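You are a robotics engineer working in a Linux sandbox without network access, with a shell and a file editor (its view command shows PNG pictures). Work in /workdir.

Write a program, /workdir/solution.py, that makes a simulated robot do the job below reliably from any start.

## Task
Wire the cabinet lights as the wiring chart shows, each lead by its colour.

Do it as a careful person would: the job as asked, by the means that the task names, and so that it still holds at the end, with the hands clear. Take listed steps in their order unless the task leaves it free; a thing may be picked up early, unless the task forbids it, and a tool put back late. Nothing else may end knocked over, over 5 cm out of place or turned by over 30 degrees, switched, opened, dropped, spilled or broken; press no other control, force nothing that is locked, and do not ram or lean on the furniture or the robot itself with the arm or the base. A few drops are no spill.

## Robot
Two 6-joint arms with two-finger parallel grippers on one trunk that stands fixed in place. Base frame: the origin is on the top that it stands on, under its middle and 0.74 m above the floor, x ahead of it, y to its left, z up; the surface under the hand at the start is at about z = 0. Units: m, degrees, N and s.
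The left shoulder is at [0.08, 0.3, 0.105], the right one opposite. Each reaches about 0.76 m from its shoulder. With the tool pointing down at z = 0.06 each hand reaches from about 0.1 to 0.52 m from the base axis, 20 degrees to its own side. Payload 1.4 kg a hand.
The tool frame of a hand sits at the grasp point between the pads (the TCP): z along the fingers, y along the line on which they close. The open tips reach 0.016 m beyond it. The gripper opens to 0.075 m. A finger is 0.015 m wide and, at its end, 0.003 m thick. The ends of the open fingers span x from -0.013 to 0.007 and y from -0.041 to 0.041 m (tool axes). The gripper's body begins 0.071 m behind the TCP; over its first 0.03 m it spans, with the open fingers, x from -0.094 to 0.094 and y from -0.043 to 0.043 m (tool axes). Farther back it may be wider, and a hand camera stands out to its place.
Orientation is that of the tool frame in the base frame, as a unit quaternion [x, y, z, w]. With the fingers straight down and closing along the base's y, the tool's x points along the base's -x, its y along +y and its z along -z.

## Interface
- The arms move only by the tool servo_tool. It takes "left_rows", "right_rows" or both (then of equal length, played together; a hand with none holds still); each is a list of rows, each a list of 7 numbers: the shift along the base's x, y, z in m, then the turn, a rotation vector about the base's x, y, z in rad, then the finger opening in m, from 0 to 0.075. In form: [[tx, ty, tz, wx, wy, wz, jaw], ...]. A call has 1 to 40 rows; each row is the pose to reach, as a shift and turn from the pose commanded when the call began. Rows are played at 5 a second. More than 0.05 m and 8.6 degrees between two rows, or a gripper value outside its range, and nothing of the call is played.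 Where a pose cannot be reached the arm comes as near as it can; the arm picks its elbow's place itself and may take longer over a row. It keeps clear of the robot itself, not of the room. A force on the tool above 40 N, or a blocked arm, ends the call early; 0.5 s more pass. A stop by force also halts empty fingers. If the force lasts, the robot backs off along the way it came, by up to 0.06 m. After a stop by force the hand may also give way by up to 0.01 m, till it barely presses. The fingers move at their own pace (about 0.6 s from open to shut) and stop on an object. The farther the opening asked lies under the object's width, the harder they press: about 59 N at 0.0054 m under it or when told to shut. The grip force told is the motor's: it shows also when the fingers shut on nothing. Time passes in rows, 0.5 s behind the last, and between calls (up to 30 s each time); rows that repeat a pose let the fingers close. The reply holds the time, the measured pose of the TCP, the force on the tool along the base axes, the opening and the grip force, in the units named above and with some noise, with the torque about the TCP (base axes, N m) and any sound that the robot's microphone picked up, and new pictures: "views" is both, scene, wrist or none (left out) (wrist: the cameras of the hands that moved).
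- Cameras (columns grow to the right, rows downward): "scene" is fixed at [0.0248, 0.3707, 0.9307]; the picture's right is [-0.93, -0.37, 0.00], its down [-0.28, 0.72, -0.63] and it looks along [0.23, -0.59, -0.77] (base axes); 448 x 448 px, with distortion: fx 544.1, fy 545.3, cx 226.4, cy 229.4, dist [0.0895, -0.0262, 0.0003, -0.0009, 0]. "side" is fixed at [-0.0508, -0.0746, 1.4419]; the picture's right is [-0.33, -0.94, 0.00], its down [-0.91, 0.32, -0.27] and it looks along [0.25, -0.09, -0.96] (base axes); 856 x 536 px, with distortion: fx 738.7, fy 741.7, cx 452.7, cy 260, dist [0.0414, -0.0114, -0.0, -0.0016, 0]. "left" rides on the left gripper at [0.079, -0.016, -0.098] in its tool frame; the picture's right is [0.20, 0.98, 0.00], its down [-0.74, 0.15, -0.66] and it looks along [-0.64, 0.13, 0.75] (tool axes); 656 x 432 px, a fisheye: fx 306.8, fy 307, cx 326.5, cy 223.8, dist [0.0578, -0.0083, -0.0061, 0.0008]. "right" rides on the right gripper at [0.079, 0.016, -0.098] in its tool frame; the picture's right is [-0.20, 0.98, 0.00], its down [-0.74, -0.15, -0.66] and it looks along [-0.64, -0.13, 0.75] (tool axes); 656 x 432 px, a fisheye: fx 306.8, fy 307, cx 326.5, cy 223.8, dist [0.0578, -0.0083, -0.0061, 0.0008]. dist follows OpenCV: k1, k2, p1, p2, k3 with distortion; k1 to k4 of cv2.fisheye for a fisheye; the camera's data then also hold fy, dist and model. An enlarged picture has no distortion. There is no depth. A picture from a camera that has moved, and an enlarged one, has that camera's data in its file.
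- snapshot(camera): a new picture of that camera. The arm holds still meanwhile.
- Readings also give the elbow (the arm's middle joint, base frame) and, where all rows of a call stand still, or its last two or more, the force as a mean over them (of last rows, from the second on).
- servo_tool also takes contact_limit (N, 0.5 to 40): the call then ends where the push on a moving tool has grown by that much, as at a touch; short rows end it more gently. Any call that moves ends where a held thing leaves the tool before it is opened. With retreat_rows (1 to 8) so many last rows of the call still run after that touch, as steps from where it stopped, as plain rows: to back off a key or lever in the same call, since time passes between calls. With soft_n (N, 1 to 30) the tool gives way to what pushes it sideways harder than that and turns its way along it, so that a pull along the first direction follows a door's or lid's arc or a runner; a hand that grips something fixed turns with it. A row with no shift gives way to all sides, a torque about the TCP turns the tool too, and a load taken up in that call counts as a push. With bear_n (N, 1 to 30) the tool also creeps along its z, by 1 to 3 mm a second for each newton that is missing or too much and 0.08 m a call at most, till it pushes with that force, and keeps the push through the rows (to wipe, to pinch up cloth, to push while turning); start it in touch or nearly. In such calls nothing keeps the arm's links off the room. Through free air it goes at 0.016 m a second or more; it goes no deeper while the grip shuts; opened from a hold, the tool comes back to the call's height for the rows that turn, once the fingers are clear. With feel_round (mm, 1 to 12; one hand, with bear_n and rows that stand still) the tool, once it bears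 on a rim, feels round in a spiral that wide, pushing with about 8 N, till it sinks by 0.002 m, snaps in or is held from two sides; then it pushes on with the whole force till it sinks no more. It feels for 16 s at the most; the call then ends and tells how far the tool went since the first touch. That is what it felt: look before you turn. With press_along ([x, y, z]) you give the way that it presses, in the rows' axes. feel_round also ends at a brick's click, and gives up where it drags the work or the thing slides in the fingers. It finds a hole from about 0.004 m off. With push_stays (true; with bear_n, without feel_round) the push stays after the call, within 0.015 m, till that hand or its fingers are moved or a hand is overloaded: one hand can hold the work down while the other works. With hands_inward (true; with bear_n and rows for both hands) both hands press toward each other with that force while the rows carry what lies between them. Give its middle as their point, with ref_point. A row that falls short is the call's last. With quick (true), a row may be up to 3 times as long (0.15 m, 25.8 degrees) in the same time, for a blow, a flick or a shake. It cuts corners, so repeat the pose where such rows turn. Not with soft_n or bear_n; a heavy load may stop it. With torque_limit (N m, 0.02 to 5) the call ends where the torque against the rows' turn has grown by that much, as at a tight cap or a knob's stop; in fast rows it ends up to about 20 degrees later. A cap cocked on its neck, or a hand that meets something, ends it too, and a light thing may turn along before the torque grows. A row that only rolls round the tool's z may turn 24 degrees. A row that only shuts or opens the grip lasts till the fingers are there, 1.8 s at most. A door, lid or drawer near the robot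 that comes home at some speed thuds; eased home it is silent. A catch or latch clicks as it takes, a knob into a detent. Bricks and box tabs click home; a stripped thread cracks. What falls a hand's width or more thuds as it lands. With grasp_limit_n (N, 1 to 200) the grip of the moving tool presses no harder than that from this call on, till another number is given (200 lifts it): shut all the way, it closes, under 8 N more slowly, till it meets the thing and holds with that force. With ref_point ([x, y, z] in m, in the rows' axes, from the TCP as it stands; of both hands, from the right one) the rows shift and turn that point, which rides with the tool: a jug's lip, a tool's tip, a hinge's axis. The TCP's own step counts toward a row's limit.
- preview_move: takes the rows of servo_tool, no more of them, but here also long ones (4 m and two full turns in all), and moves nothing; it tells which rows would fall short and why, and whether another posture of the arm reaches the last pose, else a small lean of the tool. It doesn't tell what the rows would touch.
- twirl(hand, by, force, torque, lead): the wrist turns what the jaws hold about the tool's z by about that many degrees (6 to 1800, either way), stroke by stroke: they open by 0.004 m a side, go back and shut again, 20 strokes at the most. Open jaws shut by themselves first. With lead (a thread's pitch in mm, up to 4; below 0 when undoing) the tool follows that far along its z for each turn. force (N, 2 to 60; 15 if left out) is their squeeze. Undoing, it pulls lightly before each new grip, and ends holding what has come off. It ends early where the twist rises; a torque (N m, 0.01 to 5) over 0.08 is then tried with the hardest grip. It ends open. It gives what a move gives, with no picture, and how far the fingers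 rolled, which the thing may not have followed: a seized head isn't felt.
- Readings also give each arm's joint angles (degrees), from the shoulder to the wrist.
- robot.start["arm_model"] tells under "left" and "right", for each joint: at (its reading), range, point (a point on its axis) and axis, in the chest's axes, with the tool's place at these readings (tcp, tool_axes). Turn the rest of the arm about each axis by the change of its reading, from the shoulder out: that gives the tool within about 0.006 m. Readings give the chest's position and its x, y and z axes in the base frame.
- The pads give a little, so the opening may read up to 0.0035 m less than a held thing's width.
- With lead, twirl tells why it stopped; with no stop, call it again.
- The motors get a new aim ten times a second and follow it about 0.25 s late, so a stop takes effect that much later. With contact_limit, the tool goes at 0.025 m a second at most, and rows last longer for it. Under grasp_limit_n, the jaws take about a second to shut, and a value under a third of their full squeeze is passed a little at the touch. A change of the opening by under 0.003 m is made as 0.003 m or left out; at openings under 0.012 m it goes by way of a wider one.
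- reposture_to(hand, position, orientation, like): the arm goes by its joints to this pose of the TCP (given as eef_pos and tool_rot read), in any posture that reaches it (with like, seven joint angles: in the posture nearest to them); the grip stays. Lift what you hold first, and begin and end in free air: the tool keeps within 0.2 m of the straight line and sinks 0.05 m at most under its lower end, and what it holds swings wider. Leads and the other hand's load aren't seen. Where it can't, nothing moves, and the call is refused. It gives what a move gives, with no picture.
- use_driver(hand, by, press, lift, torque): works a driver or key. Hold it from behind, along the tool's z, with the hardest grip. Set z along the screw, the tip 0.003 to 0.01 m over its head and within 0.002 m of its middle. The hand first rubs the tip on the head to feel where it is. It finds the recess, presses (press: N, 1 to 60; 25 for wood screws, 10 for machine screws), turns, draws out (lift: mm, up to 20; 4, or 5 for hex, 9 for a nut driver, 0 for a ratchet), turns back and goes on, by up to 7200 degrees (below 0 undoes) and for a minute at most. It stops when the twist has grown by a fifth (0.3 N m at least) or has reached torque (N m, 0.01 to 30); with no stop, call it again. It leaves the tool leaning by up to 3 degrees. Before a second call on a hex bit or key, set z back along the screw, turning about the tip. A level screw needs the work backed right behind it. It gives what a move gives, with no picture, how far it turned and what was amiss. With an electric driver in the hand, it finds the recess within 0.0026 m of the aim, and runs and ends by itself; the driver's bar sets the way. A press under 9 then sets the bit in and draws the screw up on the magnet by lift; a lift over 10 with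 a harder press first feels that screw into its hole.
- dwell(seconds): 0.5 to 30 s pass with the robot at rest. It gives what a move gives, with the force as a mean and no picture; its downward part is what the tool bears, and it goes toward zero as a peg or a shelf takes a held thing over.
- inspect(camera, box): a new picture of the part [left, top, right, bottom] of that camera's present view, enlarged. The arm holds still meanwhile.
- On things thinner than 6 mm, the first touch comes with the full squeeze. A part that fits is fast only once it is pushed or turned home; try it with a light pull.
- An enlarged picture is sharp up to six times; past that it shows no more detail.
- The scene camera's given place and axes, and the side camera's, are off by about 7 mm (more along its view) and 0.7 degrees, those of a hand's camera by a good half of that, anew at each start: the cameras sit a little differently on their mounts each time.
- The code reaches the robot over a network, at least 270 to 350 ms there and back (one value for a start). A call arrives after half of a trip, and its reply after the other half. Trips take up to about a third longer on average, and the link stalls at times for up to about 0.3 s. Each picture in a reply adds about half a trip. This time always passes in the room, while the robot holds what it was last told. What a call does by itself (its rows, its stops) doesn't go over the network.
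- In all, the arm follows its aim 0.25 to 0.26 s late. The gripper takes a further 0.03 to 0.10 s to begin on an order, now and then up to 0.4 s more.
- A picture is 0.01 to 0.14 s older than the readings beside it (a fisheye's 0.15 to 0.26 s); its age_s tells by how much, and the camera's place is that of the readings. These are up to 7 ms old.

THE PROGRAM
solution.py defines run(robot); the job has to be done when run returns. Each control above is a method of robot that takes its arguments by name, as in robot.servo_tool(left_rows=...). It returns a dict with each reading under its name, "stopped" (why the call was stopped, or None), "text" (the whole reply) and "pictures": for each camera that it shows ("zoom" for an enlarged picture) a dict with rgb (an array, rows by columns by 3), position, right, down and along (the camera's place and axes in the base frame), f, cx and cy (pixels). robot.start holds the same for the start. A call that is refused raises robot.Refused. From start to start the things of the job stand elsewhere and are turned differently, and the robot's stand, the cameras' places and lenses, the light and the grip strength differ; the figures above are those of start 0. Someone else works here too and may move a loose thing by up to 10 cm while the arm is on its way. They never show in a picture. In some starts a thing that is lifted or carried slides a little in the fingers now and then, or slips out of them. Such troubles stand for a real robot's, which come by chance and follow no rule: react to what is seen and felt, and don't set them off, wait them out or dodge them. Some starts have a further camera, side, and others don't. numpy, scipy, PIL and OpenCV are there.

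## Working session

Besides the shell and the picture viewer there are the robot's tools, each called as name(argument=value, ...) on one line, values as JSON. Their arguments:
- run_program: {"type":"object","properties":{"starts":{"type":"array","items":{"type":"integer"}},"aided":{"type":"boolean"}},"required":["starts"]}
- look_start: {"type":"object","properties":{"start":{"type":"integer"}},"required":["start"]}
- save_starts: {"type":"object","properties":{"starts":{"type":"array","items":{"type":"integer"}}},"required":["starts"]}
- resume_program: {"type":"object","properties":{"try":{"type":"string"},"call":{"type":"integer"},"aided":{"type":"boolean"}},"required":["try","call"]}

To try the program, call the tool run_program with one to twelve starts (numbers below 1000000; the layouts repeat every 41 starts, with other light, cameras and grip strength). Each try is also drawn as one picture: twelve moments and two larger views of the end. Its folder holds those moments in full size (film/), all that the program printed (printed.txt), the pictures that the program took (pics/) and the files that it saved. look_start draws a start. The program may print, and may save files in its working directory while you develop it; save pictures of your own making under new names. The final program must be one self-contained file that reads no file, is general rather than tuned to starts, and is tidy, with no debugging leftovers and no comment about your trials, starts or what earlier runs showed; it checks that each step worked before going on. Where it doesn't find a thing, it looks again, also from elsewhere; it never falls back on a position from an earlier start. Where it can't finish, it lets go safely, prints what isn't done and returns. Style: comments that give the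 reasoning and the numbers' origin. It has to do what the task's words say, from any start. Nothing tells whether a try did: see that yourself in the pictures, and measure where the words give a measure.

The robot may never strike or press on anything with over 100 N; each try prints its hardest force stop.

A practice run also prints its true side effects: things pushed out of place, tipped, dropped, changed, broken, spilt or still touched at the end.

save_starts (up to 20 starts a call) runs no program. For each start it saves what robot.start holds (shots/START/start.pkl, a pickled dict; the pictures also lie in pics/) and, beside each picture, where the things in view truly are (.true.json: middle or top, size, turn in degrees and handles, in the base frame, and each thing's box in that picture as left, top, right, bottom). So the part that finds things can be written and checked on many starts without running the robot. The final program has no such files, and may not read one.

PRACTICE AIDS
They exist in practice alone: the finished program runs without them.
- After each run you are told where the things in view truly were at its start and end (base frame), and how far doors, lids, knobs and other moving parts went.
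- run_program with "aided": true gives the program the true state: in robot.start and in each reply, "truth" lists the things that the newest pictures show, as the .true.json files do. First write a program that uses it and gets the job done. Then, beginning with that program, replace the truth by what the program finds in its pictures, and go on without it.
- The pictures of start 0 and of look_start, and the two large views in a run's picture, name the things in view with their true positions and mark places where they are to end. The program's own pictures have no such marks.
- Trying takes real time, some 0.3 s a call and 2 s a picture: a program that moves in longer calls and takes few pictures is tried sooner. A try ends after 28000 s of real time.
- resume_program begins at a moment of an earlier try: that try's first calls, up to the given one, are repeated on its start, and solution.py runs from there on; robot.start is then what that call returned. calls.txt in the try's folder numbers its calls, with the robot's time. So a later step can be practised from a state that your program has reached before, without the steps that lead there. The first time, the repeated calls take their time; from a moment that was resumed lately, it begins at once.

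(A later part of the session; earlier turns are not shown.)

View /workdir/dev/m.png

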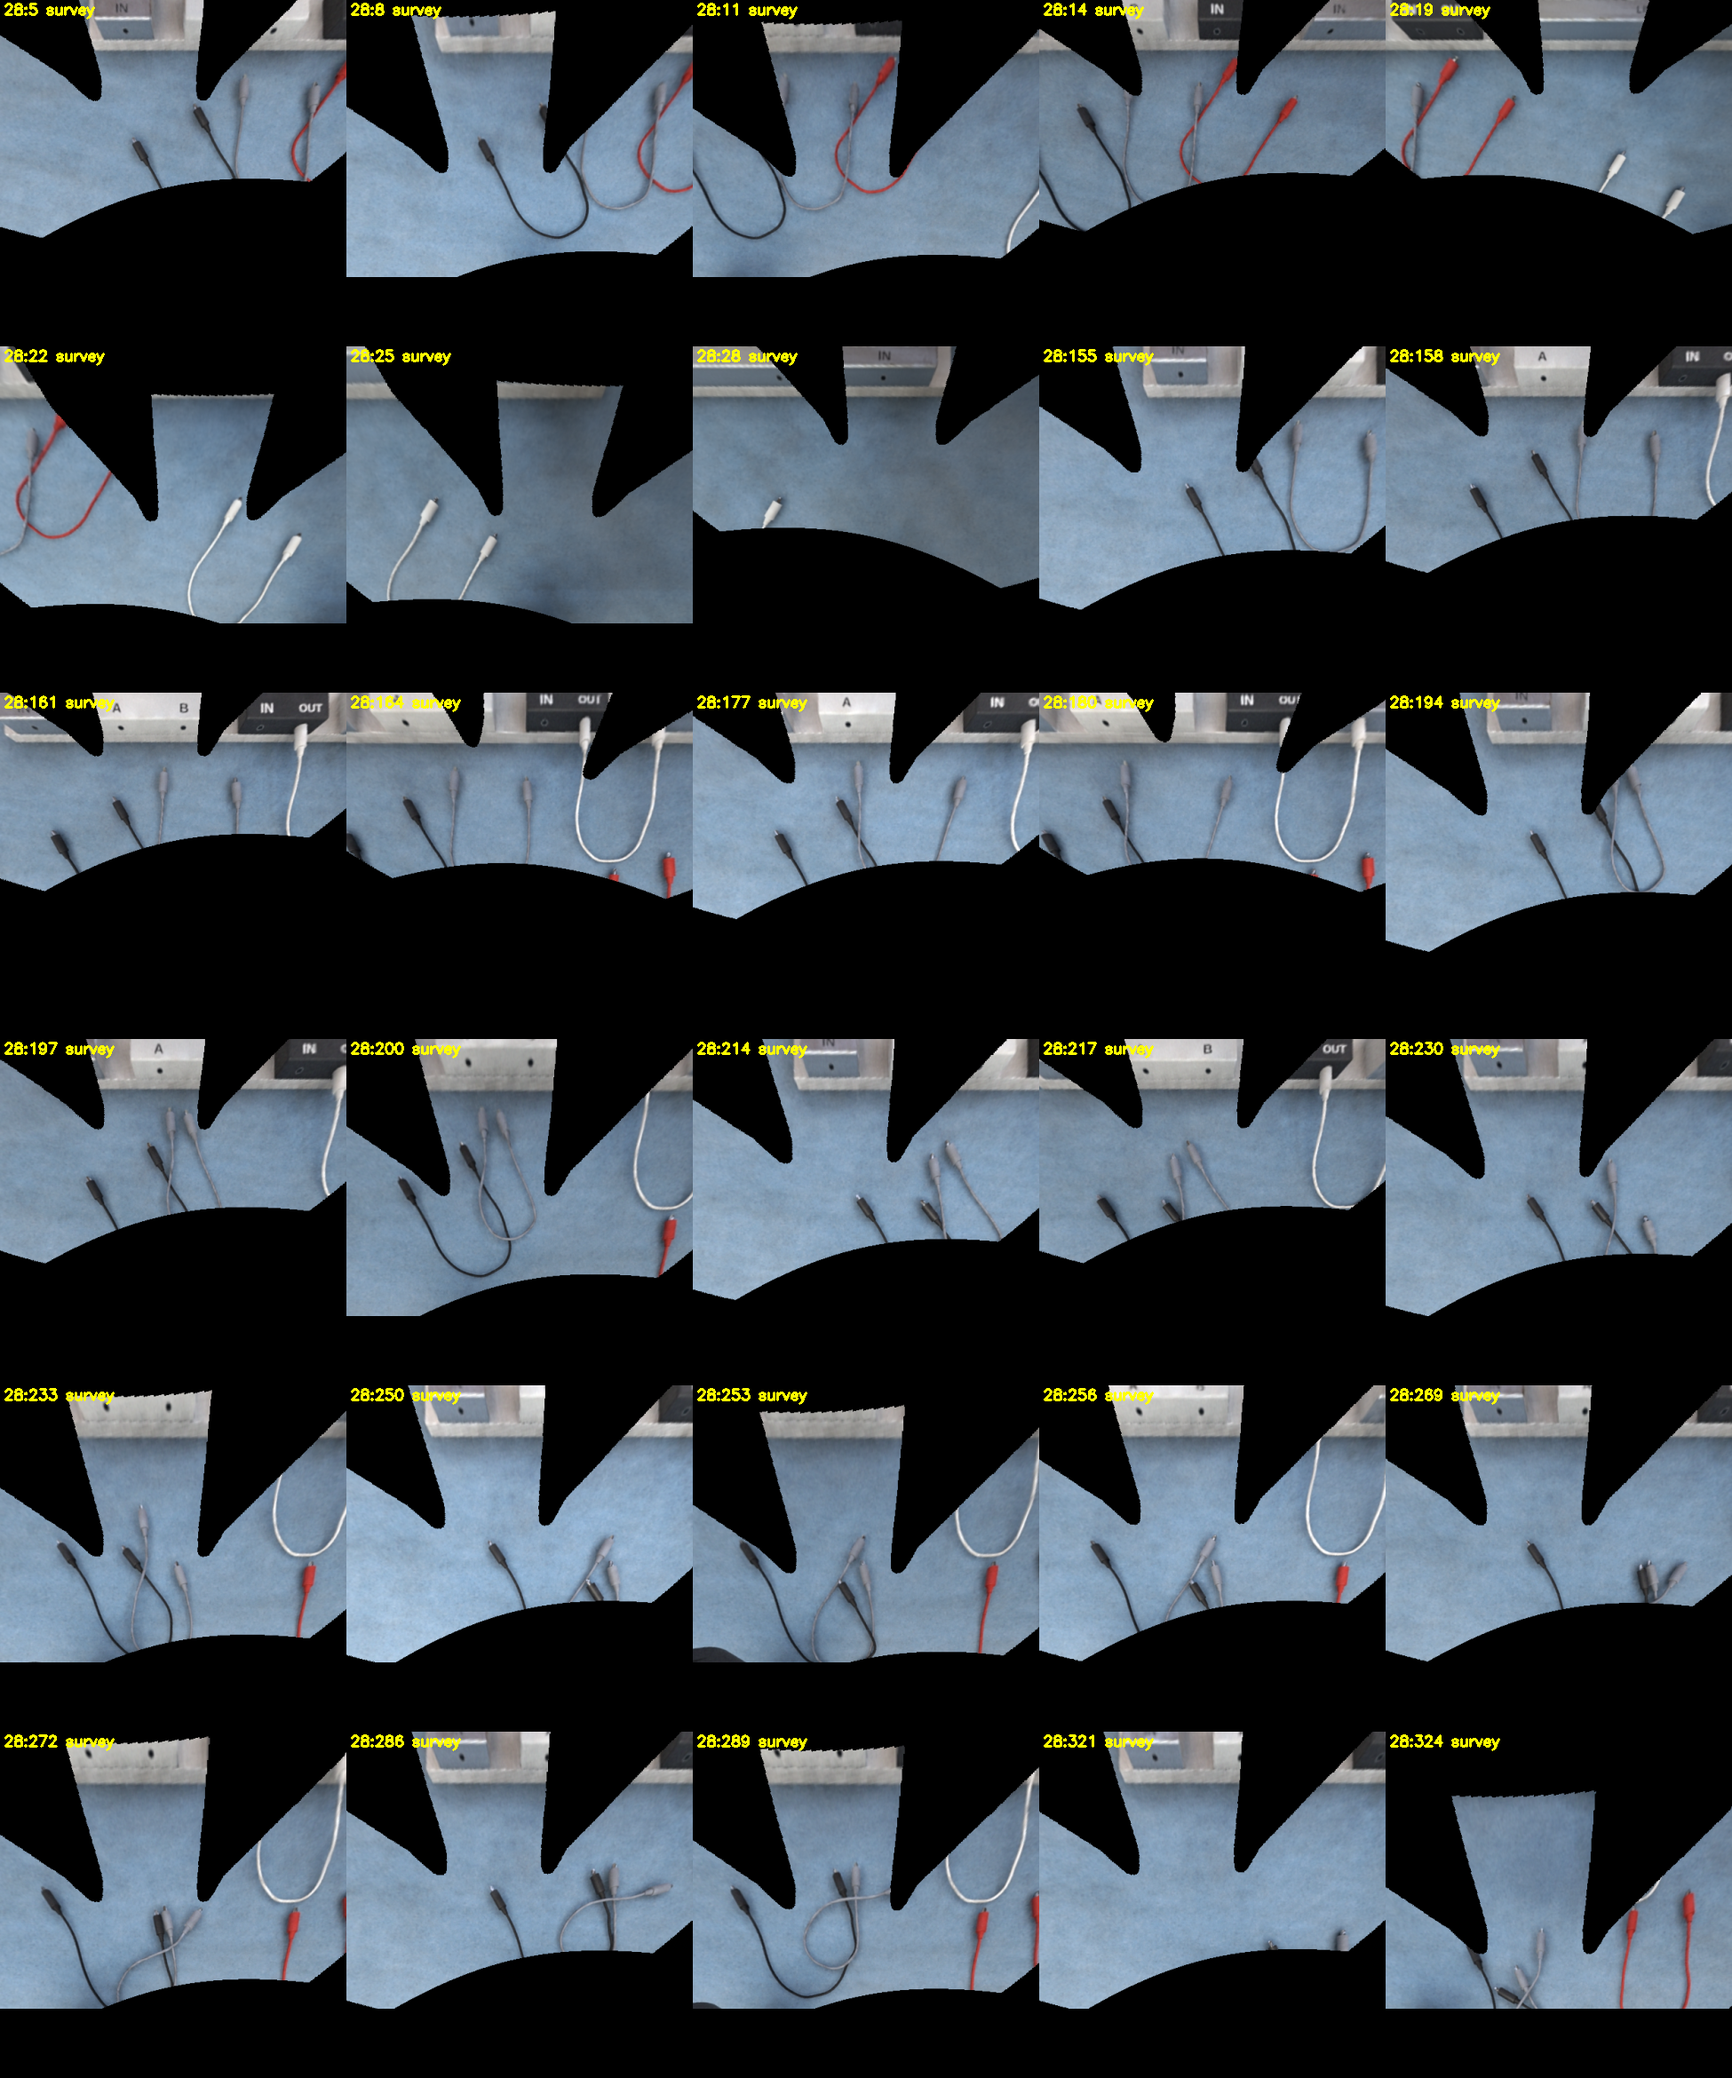

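```bash
cd /workdir; wc -l parts/*.py; cat dev/build.sh; cat dev/full.py; cat dev/dbg.py
```

```text
    15 parts/p0_head.py
   141 parts/p1_geom.py
   179 parts/p2a_calib.py
    82 parts/p2b_fit.py
   129 parts/p3_rail.py
   253 parts/p4_plug.py
    37 parts/p5_chart.py
   246 parts/p6_arm.py
    66 parts/p7_grip.py
   267 parts/p8_bench.py
   571 parts/p9_job.py
  1986 total
#!/bin/bash
cd /workdir; cat parts/p*.py > dev/S.py; cat dev/S.py dev/dbg.py "$@" > solution.py
NOTES=[]
def note(b,tag,arm,pictures,colour=None,*plugs):
    p=pictures[0]; t=arm.pose()
    NOTES.append(dict(tag=tag,n=p.n,k=len(pictures),hand=arm.hand,cam=(p.pose.t,p.pose.R),tool=(t.t,t.R),opening=arm.opening,state=b.calibration.state.copy(),truth=b.robot.truth,colour=colour,plugs=[(q.t,q.R) for q in plugs],done=set(b.filled)))
def held_truth(b,socket):
    out=''
    for t in b.robot.truth or []:
        if t['name']==b.wiring[socket]+' plug':
            c=b.calibration.rail().inverse()(t['centre'])-socket_place(socket)
            if np.linalg.norm(c)<0.04 and c[2]>-0.015: out+='T(%.0f %.0f %.1f; %.0f %.0f)'%(*mm(c),t['yaw'],t['tilt'])
    return out
def run2(robot):
    job=Job(robot); job.STEPS=26
    try: job.run()
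    finally:
        pickle.dump(NOTES,open('notes.pkl','wb')); sys_out.write(f'done {len(job.bench.filled)} calls {robot.n} setbacks {sum(job.setbacks.values())}\n')
import sys; sys_out=sys.stdout

import pickle, time, resource
LIMIT=750
def read_log(run):
    f=open(f'/workdir/runs/{run}/log.pkl','rb'); L=pickle.load(f)
    if isinstance(L,list): return L
    L=[L]
    while True:
        try: L.append(pickle.load(f))
        except Exception: return L
class Logger:
    def __init__(s,robot):
        s._r=robot; s.start=robot.start; s.Refused=robot.Refused; s.file=open('log.pkl','wb'); pickle.dump(('start',{},dict(robot.start)),s.file); s.truth=robot.start.get('truth'); s.n=0
    def __getattr__(s,name):
        def f(**k):
            if s.n>LIMIT: raise SystemError('call limit')
            t0=time.time(); o=getattr(s._r,name)(**k); s.n+=1; pickle.dump((name,k,dict(o,real=time.time()-t0)),s.file); s.truth=o.get('truth',s.truth); return o
        return f
    def save(s): s.file.close()
def mm(v): return np.round(np.asarray(v)*1000,1)
def dg(v): return np.round(np.asarray(v)/DEG,1)
class Replay(Logger):
    """answers the first n calls from an earlier log, then goes live"""
    def __init__(s,robot,run,n):
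        s.old=read_log(run)[:n+1]
        s._r=robot; s.start=s.old[0][2]; s.Refused=robot.Refused; s.log=[s.old[0]]; s.truth=s.start.get('truth'); s.n=0
    def __getattr__(s,name):
        def f(**k):
            s.n+=1
            if s.n<len(s.old):
                assert s.old[s.n][0]==name,(s.n,name,s.old[s.n][0]); o=s.old[s.n][2]
            else: o=getattr(s._r,name)(**k)
            s.log.append((name,k,dict(o))); s.truth=o.get('truth',s.truth); return o
        return f
def brief(o,h):
    return ' | '.join(l for l in o['text'].split('\n') if not l.startswith(('chest','left' if h=='right' else 'right',h+'_joint',h+'_elbow',h+' joints',h+'_tool_rot')))
def run(robot):
    import sys,traceback
    robot=Logger(robot); out=sys.stdout; sys.stdout=open('out.txt','w',buffering=1); t0=time.time()
    try: run2(robot)
    except Exception: traceback.print_exc(file=sys.stdout); out.write(traceback.format_exc()[-600:])
    finally:
        sys.stdout.flush(); sys.stdout=out; robot.save(); print('real',round(time.time()-t0),'cpu',round(time.process_time()),'MB',resource.getrusage(0).ru_maxrss//1000)
```

```bash
cd /workdir; sed -n 1,420p parts/p9*.py
```

```text
# ---------------------------------------------------------------------------
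# Handling a plug
# ---------------------------------------------------------------------------

class Hands:
    """The steps with one plug: taking it, carrying it, plugging it in, letting go."""

    def __init__(self, bench):
        self.bench = bench
        self.doubts = 0  # plugs laid down again, one after another, because they did not look right in the hand
        self.robot = bench.robot  #D

    def pick(self, arm, sighting, grip, jaw):
        """Takes a plug off the table by its body; gives the grip as it turned out."""
        colour, plug = sighting.colour, sighting.pose
        arm.jaw = jaw
        arm.move(at_height(plug, CARRY_HEIGHT) @ grip, plug.shifted(0.03 * Z) @ grip)
        picture = arm.take()
        arm.locate(picture)
        near, agreement = fit_plug(colour, [picture], plug, [4 * MM, 3 * MM, 0.2 * MM, 1e-4, 1 * DEG, 6 * DEG])
        print("  hover", picture.n, round(agreement, 2), mm((plug.inverse() @ near).t), dg(plug.step_to(near)[5]))  #D
        note(self.bench, "hover", arm, [picture], colour, near, plug)  #D
        shares = TableView(picture).shares(near, range(-23, -2, 2), range(-3, 4))
        if agreement < PLUG_THERE or max(shares.values()) > shares[colour] + 0.4:
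            print("  shares", shares)  #D
            raise Setback(f"the {colour} plug no longer lies there")
        plug = lying(near(PLUG_MIDDLE), heading_of(near))

        arm.move(plug.shifted(5 * MM * Z) @ grip, pace=0.012)
        pictures = [arm.take(), arm.take(grip.inverse()(PLUG_MIDDLE), 170)]
        arm.locate(*pictures)
        before = plug  #D
        plug, agreement = fit_plug(colour, pictures[::-1], plug, [2 * MM, 2 * MM, 0.15 * MM, 1e-4, 1 * DEG, 3 * DEG])
        print("  low", pictures[0].n, round(agreement, 2), mm((before.inverse() @ plug).t), dg(before.step_to(plug)[3:]))  #D
        note(self.bench, "low", arm, pictures, colour, plug)  #D
        if agreement < PLUG_THERE:
            raise Setback(f"the {colour} plug is not between the fingers")
        self.grasp(arm, plug @ grip)
        arm.set_jaw(0.0)
        print("  squeezed", arm.opening)  #D
        return centred(plug.inverse() @ arm.pose())

    def grasp(self, arm, pose, thin=False):
        """Lowers the hand the last few millimetres and shuts it lightly on a plug, or (thin) on any part of a lead."""
        self.bench.forget_views()
        left = arm.glide(pose, FINGER_TIP, -Z, (2, 0, 0), (1.3, 1.3, 0.8))
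        if np.linalg.norm(left[:2]) > 4.5 * MM or left[2] < -2.2 * MM:  # standing on a cable leaves 3 mm
            raise Setback(f"something is in the {arm.hand} hand's way")
        if thin:  # right down on the mat, or the tips catch only the upper half of a cable
            arm.nudge((left[2] - 1.2 * MM) * Z, FINGER_TIP)
        arm.set_jaw(0.0, LIGHT_SQUEEZE)
        print("  shut", arm.opening)  #D
        if not (0.5 if thin else 8.5) * MM < arm.opening < 2 * PLUG_RADIUS + 1.2 * MM:  # the pads give up to 3.5 mm
            raise Setback("the fingers did not shut on what they should")

    def lift(self, arm, frame, covered):
        """The poses that raise what was just taken at a frame; from under something it is first drawn out backward."""
        pose = arm.pose()
        if covered:
            drawn = pose.shifted(-0.04 * frame.R[:, 0] + 5 * MM * Z)
            if arm.reaches(drawn, drawn.shifted(0.06 * Z)) and self.has_room(drawn, 0.012):
                return [drawn, drawn.shifted((CARRY_HEIGHT - 11 * MM) * Z)]
        return [pose.shifted((CARRY_HEIGHT - PLUG_RADIUS) * Z)]

    def has_room(self, tool, jaw):
        """Whether the hand can come down to this pose without meeting the rail or a plug in it."""
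        points = tool(hand_points(jaw))
        return not (on_rail(points, 1.5 * MM) or any(under_plug(points, socket) for socket in self.bench.filled))

    def pinch(self, arm, colour, hold, grip, jaw):
        """Takes a lead, by its plug or its cable, where the frame hold lies on it."""
        arm.jaw = jaw
        arm.move(hold.shifted(CARRY_HEIGHT * Z) @ grip, hold.shifted(0.035 * Z) @ grip)
        picture = arm.take()
        arm.locate(picture)
        view, offsets = TableView(picture), np.arange(-9, 10)
        lead = view.read(view.maps[colour], hold(zone(range(-6, 7, 3), offsets))).reshape(5, -1).mean(0)
        note(self.bench, "pinch", arm, [picture], colour, hold)  #D
        print("  pinch", picture.n, round(lead.max(), 2), view.read(view.seen, hold.t[None]))  #D
        if lead.max() < 0.3 and view.read(view.seen, hold.t[None])[0] > 0.5:
            raise Setback(f"the {colour} lead no longer lies there")
        hold = hold.shifted(hold.R[:, 1] * MM * (lead @ offsets) / (lead.sum() + 1))
        arm.move(hold.shifted(4 * MM * Z) @ grip, pace=0.012)
        self.grasp(arm, hold @ grip, thin=True)

    def let_go(self, arm):
        """Opens the fingers and lifts the hand clear."""
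        if arm.jaw < JAWS[1]:
            arm.set_jaw(JAWS[1] + 3 * MM)
        pose = arm.pose()
        if pose.t[2] < 0.08:
            up = Z - pose.R[2, 1] * pose.R[:, 1]  # along the pads
            arm.move(pose.shifted(up / up[2] * (0.09 - pose.t[2]) - 8 * MM * X), pace=0.02)

    def put_down(self, arm):
        """Lays what the hand may hold on the mat before the rail, so that it does not fall, and lets go."""
        pose = arm.pose()
        if arm.jaw == 0 and arm.opening > 0.5 * MM and pose(FINGER_TIP)[2] > 0.012:
            clear = pose.shifted(X * min(-0.065 - pose.t[0], 0))
            low = clear.shifted(Z * (7 * MM - clear(FINGER_TIP)[2]))
            arm.move(clear, low, pace=0.015)
        self.let_go(arm)

    def look_in_hand(self, arm, colour, grip, seat):
        """The grip as it is now: a plug can slide and tip between the pads, but not shift or turn across them."""
        picture = arm.take(grip.inverse()(PLUG_MIDDLE), 130)
        tool = arm.pose()
        picture.pose = tool @ self.bench.calibration.mount(arm.hand)
        blank_out_hand(picture, tool, arm.opening + 1 * MM, 0.003)
        plug, agreement = fit_plug(colour, [picture], tool @ grip.inverse(),
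                                   [2.5 * MM, 0.4 * MM, 0.5 * MM, 1e-4, 4 * DEG, 0.7 * DEG])
        found, change = plug.inverse() @ tool, grip @ tool.inverse() @ plug
        print("  held", picture.n, round(agreement, 2), mm(change(PLUG_TIP) - PLUG_TIP), mm(change(PLUG_MIDDLE) - PLUG_MIDDLE), dg(rotvec(change.R)))  #D
        note(self.bench, "held", arm, [picture], colour, plug, tool @ grip.inverse())  #D
        # A plug as it was taken agrees by 0.7 or more; one that has tipped by 15 degrees, by 0.55.
        # If it has slid back by more than 2.5 mm, the fingers would meet the unit before it is home.
        if (agreement > 0.6 and np.linalg.norm(rotvec(change.R)) < 8 * DEG and change(PLUG_MIDDLE)[0] - PLUG_MIDDLE[0] > -3 * MM
                and arm.reaches(seat.shifted(0.01 * X) @ found, spare=0)):
            self.doubts = 0
            return found
        if self.doubts < 2:
            self.doubts += 1
            raise Setback(f"the {colour} plug has moved in the fingers")
        self.doubts = 0  # the third time the picture is the likelier culprit, and a try does no harm
        return grip

    def route(self, arm, grip, socket):
        """Where to look at a held plug, and its pose in the socket; None if the robot is in its own way.

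        A round plug goes in at any roll, so beside the robot's body the hand can lean away from it.
        """
        readies = [over_mat(socket, grip).shifted(y * Y) for y in (0, -0.08, 0.08, -0.16, 0.16)]
        seats = [Pose(socket_place(socket), rot(X * roll * DEG)) for roll in (0, 36, -36)]
        ready = next((pose for pose in readies if arm.can_pass(at_height(pose, CARRY_HEIGHT) @ grip, pose @ grip)), None)
        seat = next((pose for pose in seats if arm.can_pass(*(pose.shifted(x * X) @ grip for x in (-0.02, 0.01)))), None)
        return ready and seat and (ready, seat)

    def plug_in(self, arm, sighting, grip, jaw, route, covered):
        ready, seat = route
        grip = self.pick(arm, sighting, grip, jaw)
        arm.move(*self.lift(arm, sighting.pose, covered), at_height(ready, CARRY_HEIGHT) @ grip, pace=0.025)
        for offset in np.array([0 * Z, -Z, Z, Y, -Y]) * 1.2 * MM:  # in case the pictures mislead alike each time
            arm.move(ready @ grip, pace=0.015)
            grip = self.look_in_hand(arm, sighting.colour, grip, seat)
            if self.insert(arm, grip, seat.shifted(offset)):
                return self.let_go(arm)
        raise Setback(f"the {sighting.colour} plug does not go in")

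    def insert(self, arm, grip, seat):
        """Pushes a held plug to its seat in a socket. True if it snapped home; otherwise it is drawn out again."""
        tip = grip.inverse()(PLUG_TIP)
        socket = min(SOCKETS, key=lambda name: abs(SOCKETS[name] * MM - seat.t[1]))  #D
        line = seat.shifted(-BARREL_LENGTH * X) @ grip  # the hand with the tip at the unit's face
        arm.move(line.shifted(-8 * MM * X), pace=0.015)
        pictures = [arm.take(), arm.take(tip, 220)]
        if not arm.locate(*pictures):
            raise Setback("the rail is not to be seen")
        note(self.bench, "near", arm, pictures, self.bench.wiring[socket], arm.pose() @ grip.inverse())  #D
        # The socket's mouth takes a tip that is up to 1.5 mm off.
        left = arm.glide(line.shifted(-1.5 * MM * X), tip, X, (3, 1.5, 0.7, 0.3, 0, 0, 0), (1.5, 0.55, 0.55))
        if np.linalg.norm(left) > 3.5 * MM:
            return False
        arm.nudge((left[0] + 3.5 * MM) * X, tip)  # into the mouth before any force, which would shift it sideways
        print("  mouth", self.robot.n, mm(arm.pose()(tip) - socket_place(socket)))  #D
        push = Push(arm, line(tip), tip)
        push.socket, push.bench = socket, self.bench  #D
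        try:
            if push.enters():
                push.home()
        except Setback as setback:
            print(f"A push broke off: {setback}.")
        return push.ease_off(None if push.snapped() else -8 * MM)

    def press_again(self, arm, grip, socket, gap):
        """Takes a plug that stands out of its socket by gap, and pushes it home."""
        plug = seated(socket, gap)
        arm.jaw = JAWS[0]
        arm.move(at_height(plug, CARRY_HEIGHT) @ grip, plug.shifted(5 * MM * Z) @ grip, pace=0.02)
        if not arm.locate(arm.take()):
            raise Setback("the rail is not to be seen")
        self.grasp(arm, plug @ grip)
        arm.set_jaw(0.0)
        push = Push(arm, socket_place(socket), arm.pose().inverse()(plug(PLUG_TIP)))
        push.socket, push.bench = socket, self.bench  #D
        push(8)
        push.home()
        push.ease_off(None)
        self.let_go(arm)


class Push:
    """Pushing a held plug along a socket's axis; mouth is where its tip meets the unit's face."""

    def __init__(self, arm, mouth, tip):
        self.arm, self.mouth, self.tip = arm, mouth, tip
        self.line = arm.pose().shifted(mouth - arm.pose()(tip))
        self.snaps = arm.sounds["snap"]

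    def __call__(self, force, rise=0.0):
        """Pushes with this force (N), aiming the tip that far (mm) above the axis."""
        depth = max(self.arm.pose()(self.tip)[0], 0) + 1 * MM
        self.arm.guide(self.line.shifted(depth * X + rise * MM * Z), push=force * X, point=self.tip)
        print("  push", self.arm.robot.n, force, rise, mm(self.arm.pose()(self.tip) - socket_place(self.socket)), dg(self.line.step_to(self.arm.pose())[3:]), held_truth(self.bench, self.socket))  #D

    def snapped(self):
        return self.arm.sounds["snap"] > self.snaps

    def enters(self):
        """Whether a light push takes the tip in: it then goes 6 mm deep, and otherwise slides off on the face."""
        self(5)
        self(11)
        true = self.arm.pose_under_load()(self.tip) - self.mouth
        print("  load", self.arm.robot.n, mm(true), mm(true + self.mouth - self.arm.pose()(self.tip)))  #D
        return self.snapped() or true[0] > 3.5 * MM and np.linalg.norm(true[1:]) < 3.5 * MM

    def home(self):
        """It snaps at 15 to 24 N, but only if it is straight. One that has tipped is rocked back, then the other way."""
        for force in (16, 20, 23):
            if not self.snapped():
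                self(force)
        back = np.sign(self.mouth[2] - self.arm.pose()(self.tip)[2])
        for force, rise in ((20, 3), (23, 6), (20, -3), (23, -6)):
            if not self.snapped():
                self(force, rise * back)

    def ease_off(self, depth):
        """Takes the force off with the tip at this depth, or where it is. True if the plug snapped home."""
        if depth is None:  # a plug that is home reads 10 to 12 mm deep, and 4 more while the links are bent
            depth = min(self.arm.pose()(self.tip)[0] - 4 * MM, 12 * MM)
        self.arm.guide(self.line.shifted(depth * X), rows=4)
        print("  relax", self.arm.robot.n, self.snapped(), mm(self.arm.pose()(self.tip) - socket_place(self.socket)), held_truth(self.bench, self.socket))  #D
        return self.snapped()


# ---------------------------------------------------------------------------
# The job
# ---------------------------------------------------------------------------

class Job:
    """Chooses the next step from what the bench shows, until every plug is in."""

    STEPS = 60  # the job takes about twelve

    def __init__(self, robot):
        self.bench = Bench(robot)
        self.hands = Hands(self.bench)
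        self.robot = robot  #D
        self.colour = None  # the lead in hand
        self.proud = []  # the sockets whose plugs stood out at the last look
        self.setbacks, self.made_way, self.drawn, self.moved, self.pressed = (Counter() for _ in range(5))

    # -- Which plug next ----------------------------------------------------

    def side_of(self, point, colour):
        """Where a point is from the loop that this lead makes when it is wired."""
        left, right = (socket_place(socket)[1] for socket in self.bench.sockets_of(colour))
        return ("behind" if point[0] < -0.175 else "left" if point[1] > left + 0.03 else
                "right" if point[1] < right - 0.03 else "under")

    def partner(self, sighting):
        """Where the other end of a lead is, loose or in its socket; as a list, since it may be unknown."""
        bench, colour = self.bench, sighting.colour
        return ([one.pose(PLUG_MIDDLE) for one in bench.loose(colour) if not overlap(one.pose, sighting.pose)]
                + [socket_place(socket) for socket in bench.filled.intersection(bench.sockets_of(colour))])[:1]

    def beyond(self, point, socket, colour):
        """Whether the wired loop of this lead would lie on a point, or between it and a socket."""
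        return self.side_of(point, colour) not in ("behind", self.side_of(socket_place(socket), colour))

    def pairs(self, colour, plugs):
        """A lead's loose plugs with their sockets: the left plug goes to the left socket."""
        sockets = self.bench.open_sockets(colour)
        if len(plugs) == 1 and len(sockets) == 2:
            middle = np.mean([socket_place(socket)[1] for socket in sockets])
            return [(plugs[0], sockets[int(plugs[0].pose.t[1] > middle)])]
        return list(zip(sorted(plugs, key=lambda plug: -plug.pose(PLUG_MIDDLE)[1]), sockets))

    def turns(self, colour, plugs):
        """Those pairs that may go next, best first.

        The plug that leads the way goes first: any other way carries one end across the other
        and twists the lead into a loop.
        """
        pairs = self.pairs(colour, plugs)
        if len(pairs) < 2:
            return pairs
        (left, left_socket), (right, right_socket) = pairs
        gaps = socket_place(left_socket)[1] - right.pose.t[1], left.pose.t[1] - socket_place(right_socket)[1]
        order = np.argsort(gaps)[::-1]
        return [pairs[k] for k in order if k == order[0] or gaps[k] > 0.045]

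    def in_the_way(self, colour):
        """The plugs of other leads that this one would trap, each with its socket; those that lead the way first.

        A plug is trapped under the loop, or beyond it while its cable runs through underneath.
        """
        found = []
        for other in COLOURS:
            plugs = self.bench.loose(other) if other != colour else []
            first = self.turns(other, plugs)[:1]
            for plug, socket in first + [pair for pair in self.pairs(other, plugs) if pair not in first]:
                sides = [self.side_of(point, colour) for point in [plug.pose(PLUG_MIDDLE)] + self.partner(plug)]
                if (plug.score > SURE - 0.1 and self.beyond(plug.pose(PLUG_MIDDLE), socket, colour)
                        and (sides[0] == "under" or sides[-1] not in (sides[0], "behind"))):
                    found.append((plug, socket))
        return found

    def lies_under(self, colour):
        """Whether another loose lead lies across this one, and would be dragged along with it."""
        return any(self.bench.open_sockets(other) for plug in self.bench.loose(colour)
                   for _, other in self.bench.trace(plug, wary=False)[1])

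    def next_lead(self):
        """A lead that is begun is finished; else one on top, with the least in its way. Setbacks pass the turn on."""
        def cost(colour):
            return (5 * len(self.bench.open_sockets(colour)) + len(self.in_the_way(colour)) + 2.2 * self.lies_under(colour)
                    + 1.2 * self.setbacks[colour] - 2.5 * (self.made_way[colour] > 0))

        print("  costs", [(colour, len(self.in_the_way(colour)), self.lies_under(colour)) for colour in COLOURS if self.bench.open_sockets(colour)])  #D
        return min((colour for colour in COLOURS if self.bench.open_sockets(colour)), key=cost)

    def advance(self, colour):
        """One step with a lead: a plug into its socket, or something moved so that this can be done."""
        bench = self.bench
        plugs = bench.find(colour)
        print("plugs", self.robot.n, colour, [(round(p.score, 2), *mm(p.pose.t[:2]).round().tolist(), round(heading_of(p.pose) / DEG)) for p in plugs])  #D
        if not plugs:
            raise Setback(f"no loose {colour} plug is to be seen")
        if self.made_way[colour] < 4:
            for blocker, _ in self.in_the_way(colour):
                bench.look_at(blocker.pose(PLUG_NECK))
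            for blocker, socket in self.in_the_way(colour):
                if blocker.view in bench.views:
                    self.made_way[colour] += 1
                    if self.draw_out(blocker, socket) or self.move_aside(blocker, socket, colour):
                        return
        plugs = bench.loose(colour, fresh=True)
        turns = self.turns(colour, plugs)
        for plug, socket in turns:
            if self.draw_out(plug, socket) or bench.tries(plug) < 2 and self.plug_in(plug, socket):
                return
        # A plug that cannot be taken for its socket is laid elsewhere; one that cannot be taken at all
        # is drawn into the open by its cable; and at the worst the other end goes first after all.
        if not (any(self.move_aside(plug, socket) for plug, socket in turns)
                or any(self.draw_out(plug, socket, stuck=True) for plug, socket in turns)
                or any(self.plug_in(plug, socket) for plug, socket in self.pairs(colour, plugs))):
            raise Setback(f"no hand reaches a {colour} plug")

    # -- Into the socket ----------------------------------------------------

    def ways_in(self, plug, socket):
        """The arms and grips that reach from where a plug lies into the socket, best first."""
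        for lean in LEANS:
            grip = plugging_grip(lean)
            for arm in self.bench.nearest_arms(socket_place(socket)):
                if (arm.reaches(seated(socket, -0.01) @ grip, over_mat(socket, grip) @ grip)
                        and arm.reaches(plug @ grip, at_height(plug, CARRY_HEIGHT) @ grip)):
                    yield arm, grip

    def tip_covered(self, plug):
        return (any(under_plug(plug(PLUG_SHAPE), socket) for socket in self.bench.filled)
                or self.bench.clutter(plug @ Pose(8 * MM * X, np.eye(3)), PLUG_RADIUS, JAWS[1]) > CLEAN)

    def plug_in(self, sighting, socket):
        """Plugs it in from where it lies and looks whether it sits. False if it cannot be taken for that."""
        bench, plug = self.bench, sighting.pose
        middle = plug @ Pose(PLUG_MIDDLE, np.eye(3))
        if bench.clutter(middle, PLUG_RADIUS, JAWS[0]) > CLEAN:
            bench.look_at(plug(PLUG_NECK))
        jaws = [jaw for jaw in JAWS if bench.clutter(middle, PLUG_RADIUS, jaw) < CLEAN]
        print("  clutter", [round(float(bench.clutter(middle, PLUG_RADIUS, jaw)), 2) for jaw in JAWS])  #D
        for arm, grip in self.ways_in(plug, socket) if jaws else ():
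            jaw = next((jaw for jaw in jaws if self.hands.has_room(plug @ grip, jaw)), None)
            if not jaw:
                continue
            bench.use(arm)
            route = arm.can_pass(at_height(plug, CARRY_HEIGHT) @ grip, plug @ grip) and self.hands.route(arm, grip, socket)
            if not route:
                continue
            print("plug in", self.robot.n, sighting.colour, mm(plug.t[:2]), socket, arm.hand, dg(np.arcsin(grip.R[0, 2])), jaw, self.tip_covered(plug))  #D
            with bench.attempt(sighting, None):
                self.hands.plug_in(arm, sighting, grip, jaw, route, self.tip_covered(plug))
            bench.filled.add(socket)
            self.drawn[sighting.colour] = self.moved[sighting.colour] = 0
            if bench.check(socket)[socket] is None:
                raise Setback(f"the {sighting.colour} plug has not stayed in {socket}")
            return True
        return False

    def take_stock(self):
        """Looks at every socket, and pushes home a plug that stands out. True if they all sit."""
        bench, gaps = self.bench, {}
        for colour in dict.fromkeys(bench.wiring.values()):
            gaps.update(bench.check(*bench.sockets_of(colour)))
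        # A latched plug measures within 1.5 mm, or 3 mm if its cable pulls; one that is not latched, 2 to 5 mm.
        limit = 1.5 * MM if bench.latched() < len(bench.filled) else 4 * MM
        self.proud = sorted((socket for socket in bench.filled if gaps[socket] > limit), key=gaps.get, reverse=True)
        for socket in self.proud:
            for arm, grip in self.ways_in(seated(socket, gaps[socket]), socket) if self.pressed[socket] < 2 else ():
                self.pressed[socket] += 1
                bench.use(arm)
                print("press again", self.robot.n, socket, mm(gaps[socket]))  #D
                self.hands.press_again(arm, grip, socket, gaps[socket])
                return self.take_stock()
        bench.sounds["pop"] += bench.latched() - len(bench.filled)  # what is seen settles the count
        return len(bench.filled) == len(SOCKETS)

    # -- Out of the way -----------------------------------------------------

    def holds(self, sighting, frames, first):
        """Ways to take a lead at the frames of its trace from the first on, cleanest and nearest first."""
        bench, found = self.bench, []
        for k in range(first, len(frames) - 1, 2):
            radius = PLUG_RADIUS if k < ON_PLUG else CABLE_RADIUS
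            company = bench.company(sighting.colour, frames[k])
            if all(bench.open_sockets(other) for other in company):  # a wired lead must not be caught with it
                found += [(max(bench.clutter(frames[k], radius, jaw), CLEAN / 2) + 0.1 * len(company)
                           + 0.0025 * (k - first) + 0.01 * (jaw != JAWS[0]), k, jaw) for jaw in JAWS]
```

```bash
cd /workdir; sed -n 420,600p parts/p9*.py; cat parts/p7*.py
```

```text
                           + 0.0025 * (k - first) + 0.01 * (jaw != JAWS[0]), k, jaw) for jaw in JAWS]
        found.sort()
        skip = 2 * max(bench.tries(sighting) - 1, 0) % max(len(found), 1)  # what has failed is not tried alike again
        for _, k, jaw in found[skip:] + found[:skip]:
            for lean, turn, arm in product(np.array([10, 0, 22, -12, 33]) * DEG, (0, np.pi), bench.nearest_arms(frames[k].t)):
                grip = pinching_grip(lean, turn)
                if self.can_stand(arm, frames[k], grip, jaw):
                    yield arm, k, grip, jaw

    def can_stand(self, arm, frame, grip, jaw):
        return self.hands.has_room(frame @ grip, jaw) and arm.reaches(frame @ grip, frame.shifted(CARRY_HEIGHT * Z) @ grip)

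    def takes_arm(self, arm, grip, *frames):
        """Clears the way for an arm; whether it can then go down at these frames."""
        self.bench.use(arm)
        return arm.can_pass(*[frame.shifted(height * Z) @ grip for frame in frames for height in (CARRY_HEIGHT, 0)])

    def snags(self, sighting, socket):
        """The frames of a lead's trace at which another lead keeps its plug from being carried to its socket."""
        return [k for k, other in self.bench.trace(sighting)[1] if k < FULL_TRACE - 8  # which leaves some to hold
                and (k <= NEAR_PLUG if self.bench.open_sockets(other) else
                     k < ON_PLUG or self.beyond(sighting.pose(PLUG_MIDDLE), socket, other))]

    def draw_out(self, sighting, socket, stuck=False):
        """Pulls a plug out by its cable from under another lead. False if none lies on it, or it cannot be done.

        Lifted as it lies, it would take a loose lead along, or hook a wired one and pull its plugs out.
        """
        bench, colour = self.bench, sighting.colour
        if not (stuck or self.snags(sighting, socket) and self.drawn[colour] < 5):
            return False
        frames = bench.trace(sighting)[0]
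        if len(frames) < FULL_TRACE:
            bench.look_at(frames[-1].t)
        frames, crossings = bench.trace(sighting)
        last = max(self.snags(sighting, socket) + [k for k, _ in crossings if stuck and k < 24], default=ON_PLUG)
        print("  crossed", colour, crossings, len(frames), stuck)  #D
        # Till the tip is 2 cm past that lead; farther each time, since the lead on top may come along.
        lengths = [5 * MM * last + 0.03 + 0.04 * more for more in range(min(self.drawn[colour], 2), -1, -1)]
        for arm, k, grip, jaw in self.holds(sighting, frames, max(last + 3, 9)):
            hold = frames[k]
            for length, bend in product(lengths, np.array([0, 25, -25, 50, -50]) * DEG):
                end = hold @ Pose(rot(Z * bend) @ X * -length, rot(Z * bend))
                if (bench.tether(colour, end.t) < LEAD_LENGTH - 5 * MM * k - 0.02 and self.can_stand(arm, end, grip, JAWS[0])
                        and self.takes_arm(arm, grip, hold, end)):
                    print("draw", self.robot.n, colour, mm(sighting.pose.t[:2]), "crossed", last, "hold", k, jaw, arm.hand, "to", mm(end.t[:2]), dg(bend))  #D
                    self.drawn[colour] += 1
                    with bench.attempt(sighting, sighting.pose.shifted(end.t - hold.t)):
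                        self.hands.pinch(arm, colour, hold, grip, jaw)
                        arm.move(*[frame.shifted(height * MM * Z) @ grip  # just over what else lies there
                                   for frame, height in ((hold, 13), (end, 13), (end, 3))], pace=0.012)
                        self.hands.let_go(arm)
                    return True
        return False

    def places(self, sighting, socket, keep_off):
        """Poses on the table to which a plug can be moved, best first: bare, near, and under no other lead."""
        bench, colour, plug = self.bench, sighting.colour, sighting.pose
        target, mate = socket_place(socket), next(other for other in bench.sockets_of(colour) if other != socket)
        order, partner = np.sign(target[1] - socket_place(mate)[1]), self.partner(sighting)
        loops = [other for other in COLOURS if other == keep_off or not bench.open_sockets(other)]
        ends = [point[1] for point in [plug(PLUG_MIDDLE)] + partner]
        neighbours = [one.pose(PLUG_MIDDLE)[1] for other in COLOURS if other != colour for one in bench.loose(other)]
        room = zone(range(-44, 21, 4), range(-22, 23, 4))
        pull = 0.6 + 0.5 * self.moved[colour]  # each move that was not enough makes the next one bolder
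        found = []
        for x in (-0.05, -0.08, -0.11, -0.14, -0.2):
            for y in np.arange(max(min(plug.t[1], target[1]) - 0.18, -0.5), min(max(plug.t[1], target[1]) + 0.18, 0.5), 0.02):
                sides = [[self.side_of(point, other) for point in [(x, y)] + partner] for other in loops]
                # Not under a loop, nor across it from the other end; the two ends stay in their order;
                # and not past another loose plug, which would have to be carried back over this lead and link with it.
                fault = (sum((both[0] == "under") + 0.2 * (set(both) == {"left", "right"}) for both in sides)
                         + 0.3 * any(order * (y - point[1]) < 0.04 for point in partner)
                         + 0.7 * any(all((y - other) * (end - other) < 0 for end in ends) for other in neighbours))
                for heading in np.array([0, -25, 25, -50, 50, -75, 75]) * DEG:
                    place = lying((x, y), heading)
                    if not (overlap(place, plug) and abs(wrap(heading - heading_of(plug))) < 20 * DEG
                            or any(under_plug(place(PLUG_SHAPE), other) for other in bench.filled)
                            or bench.tether(colour, place.t) > LEAD_LENGTH - 0.08):
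                        found.append((fault + 2.5 * bench.crowding(colour, place(room)) + 0.06 * abs(heading)
                                      + 0.8 * np.linalg.norm(place.t - plug.t) + pull * np.linalg.norm(place.t - target), place))
        return [place for _, place in sorted(found, key=lambda pair: pair[0])]

    def move_aside(self, sighting, socket, keep_off=None):
        """Lays a plug where it can be taken for its socket, and off the place of the lead keep_off. False if it cannot."""
        bench, colour, plug = self.bench, sighting.colour, sighting.pose

        def will_do(place):  # the stiff cable may take a plug part of the way back
            sprung = lying(place(PLUG_MIDDLE) + 0.03 * unit(plug.t - place.t), np.mean([heading_of(place), heading_of(plug)]))
            return any(self.ways_in(place, socket)) and (keep_off or any(self.ways_in(sprung, socket)))

        places = list(islice(filter(will_do, self.places(sighting, socket, keep_off)), 25))
        self.moved[colour] += not keep_off
        (frames, crossings), covered = bench.trace(sighting, wary=False), self.tip_covered(plug)
        wired = [k for k, other in crossings if not bench.open_sockets(other)]
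        for arm, k, grip, jaw in self.holds(sighting, frames[:min([k for k in wired if k > 3] + [22])], 2):
            hold = frames[k]
            for place in places:
                end = place @ plug.inverse() @ hold
                if not self.can_stand(arm, end, grip, JAWS[0]):
                    continue
                if not self.takes_arm(arm, grip, hold, end):
                    break
                print("aside", self.robot.n, colour, keep_off, mm(plug.t[:2]), "hold", k, jaw, arm.hand, dg(heading_of(grip)), "to", places.index(place), mm(place.t[:2]), dg(heading_of(place)), covered)  #D
                with bench.attempt(sighting, place):
                    self.hands.pinch(arm, colour, hold, grip, jaw)
                    arm.move(*self.hands.lift(arm, hold, covered or k > 4),
                             *[end.shifted(height * Z) @ grip for height in (CARRY_HEIGHT - PLUG_RADIUS, 3 * MM)], pace=0.025)
                    self.hands.let_go(arm)
                return True
        return False

    # -- The whole ----------------------------------------------------------

    def step(self):
        """Does the next thing. True once every plug is seen to sit."""
        bench, self.colour = self.bench, None
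        if not bench.wiring:
            bench.prepare()
        if (len(bench.filled) == len(SOCKETS) or len(bench.filled) != bench.latched()) and self.take_stock():
            return True
        self.colour = self.next_lead()
        self.advance(self.colour)
        return False

    def recover(self):
        """Leaves the hands empty and above everything, as gently as it can be done."""
        self.bench.forget_views()
        for arm in self.bench.working:
            for step in (self.hands.put_down, self.hands.let_go, self.hands.let_go):
                with suppress(Setback):
                    step(arm)
                    break

    def run(self):
        bench, done = self.bench, False
        for _ in range(self.STEPS):
            try:
                done = self.step()
            except Setback as setback:
                print("SETBACK", self.robot.n, end=" ")  #D
                print(f"Setback: {setback}.")
                self.setbacks[self.colour] += 1
                self.recover()
            if done or not bench.wiring and self.setbacks[None] > 1:
                break
        for arm in bench.working:
            with suppress(Setback):
                bench.park(arm)
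        undone = [socket for socket in SOCKETS if socket not in bench.filled or socket in self.proud]
        print("All four leads are wired as the chart shows." if done and not undone else
              f"Not done: {', '.join(undone) or 'the last check'}.")


# ---------------------------------------------------------------------------
# Grips
# ---------------------------------------------------------------------------

JAWS = 0.028, 0.021  # 8 mm clear on each side of a plug, or 4.5 mm where there is less room
CARRY_HEIGHT = 0.07  # of a plug; the units and the plugs in them end at 0.045
# A leaning hand reaches farther and keeps its broad fingers off the units; an upright one sees the plug better.
LEANS = np.array([22, 30, 16, 36]) * DEG
FINGER_WIDTH, FINGER_SLOPE, GRIP_DEPTH = 13 * MM, 42 * DEG, 5 * MM  # the tips end 1 mm above the mat
CAMERA_PLACE = np.array([0.079, 0, -0.098])
GRIPPER_BODY = np.array([(x, y, z) for x in (-94, 94) for y in (-43, 43) for z in (-71, -101)]) * MM


def plugging_grip(lean):
    """The tool in the plug's frame: as far forward as leaves the fingers 2.5 mm off the unit at the end."""
    rise = (UNIT_TOP - SOCKET_HEIGHT) * MM + GRIP_DEPTH - FINGER_WIDTH * np.sin(lean)
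    corner = -2.5 * MM - FINGER_WIDTH * np.cos(lean) - rise * np.tan(FINGER_SLOPE - lean)
    R = tool_axes(0, lean)
    return Pose(corner * X - GRIP_DEPTH * Z - R @ FINGER_TIP, R)


def pinching_grip(lean, turn):
    """The tool in a frame on the table, facing along its x (turn 0) or against it, with the tips at the mat."""
    R = tool_axes(turn, lean)
    middle = R @ (FINGER_TIP - FINGER_WIDTH / 2 * X)
    return Pose((0.5 * MM + FINGER_WIDTH / 2 * abs(np.sin(lean))) * Z - middle, R)


def centred(grip):
    """The grip that closing fingers make of this one: they push the plug to their middle and square it."""
    R = rot(Z * -np.arctan(np.tan(heading_of(grip)))) @ grip.R
    return Pose(grip(FINGER_TIP) * [1, 0, 1] - R @ FINGER_TIP, R)


def seated(socket, gap=0.0):
    """A plug's pose at a socket, this far out."""
    return Pose(socket_place(socket) - gap * X, np.eye(3))


def over_mat(socket, grip):
    """Where to hold a plug before its socket so that the hand's camera sees all of it against the mat."""
    sight = PLUG_TIP - grip(CAMERA_PLACE)
    return seated(socket, SOCKET_HEIGHT * MM * sight[0] / -sight[2] + 0.025)


def hand_points(opening):
    """Points all over the fingers and the gripper's body, in the tool's frame."""
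    fingers = [(part + Y * opening / 2) * [1, side, 1] for part in FINGER_PARTS for side in (-1, 1)]
    return np.concatenate([filled(part, 9) for part in fingers + [GRIPPER_BODY]])


def on_rail(points, margin):
    """Whether any of the points is that near to the rail, which is taken as one block."""
    x, y, z = points.T
    return np.any((x > -margin) & (np.abs(y) < BOARD_END * MM + margin) & (z < UNIT_TOP * MM + margin))


def under_plug(points, socket):
    """Whether any of the points is in or under a plug in this socket, or the stiff first inch of its cable."""
    x, y, z = (points - socket_place(socket)).T
    return np.any((x > -0.06) & (np.abs(y) < PLUG_RADIUS + 3 * MM) & (z < PLUG_RADIUS + 3 * MM))


PLUG_SHAPE = np.r_[PlugModel.BARREL[::8], PlugModel.BODY[::4], PlugModel.SLEEVE[::4]]
```

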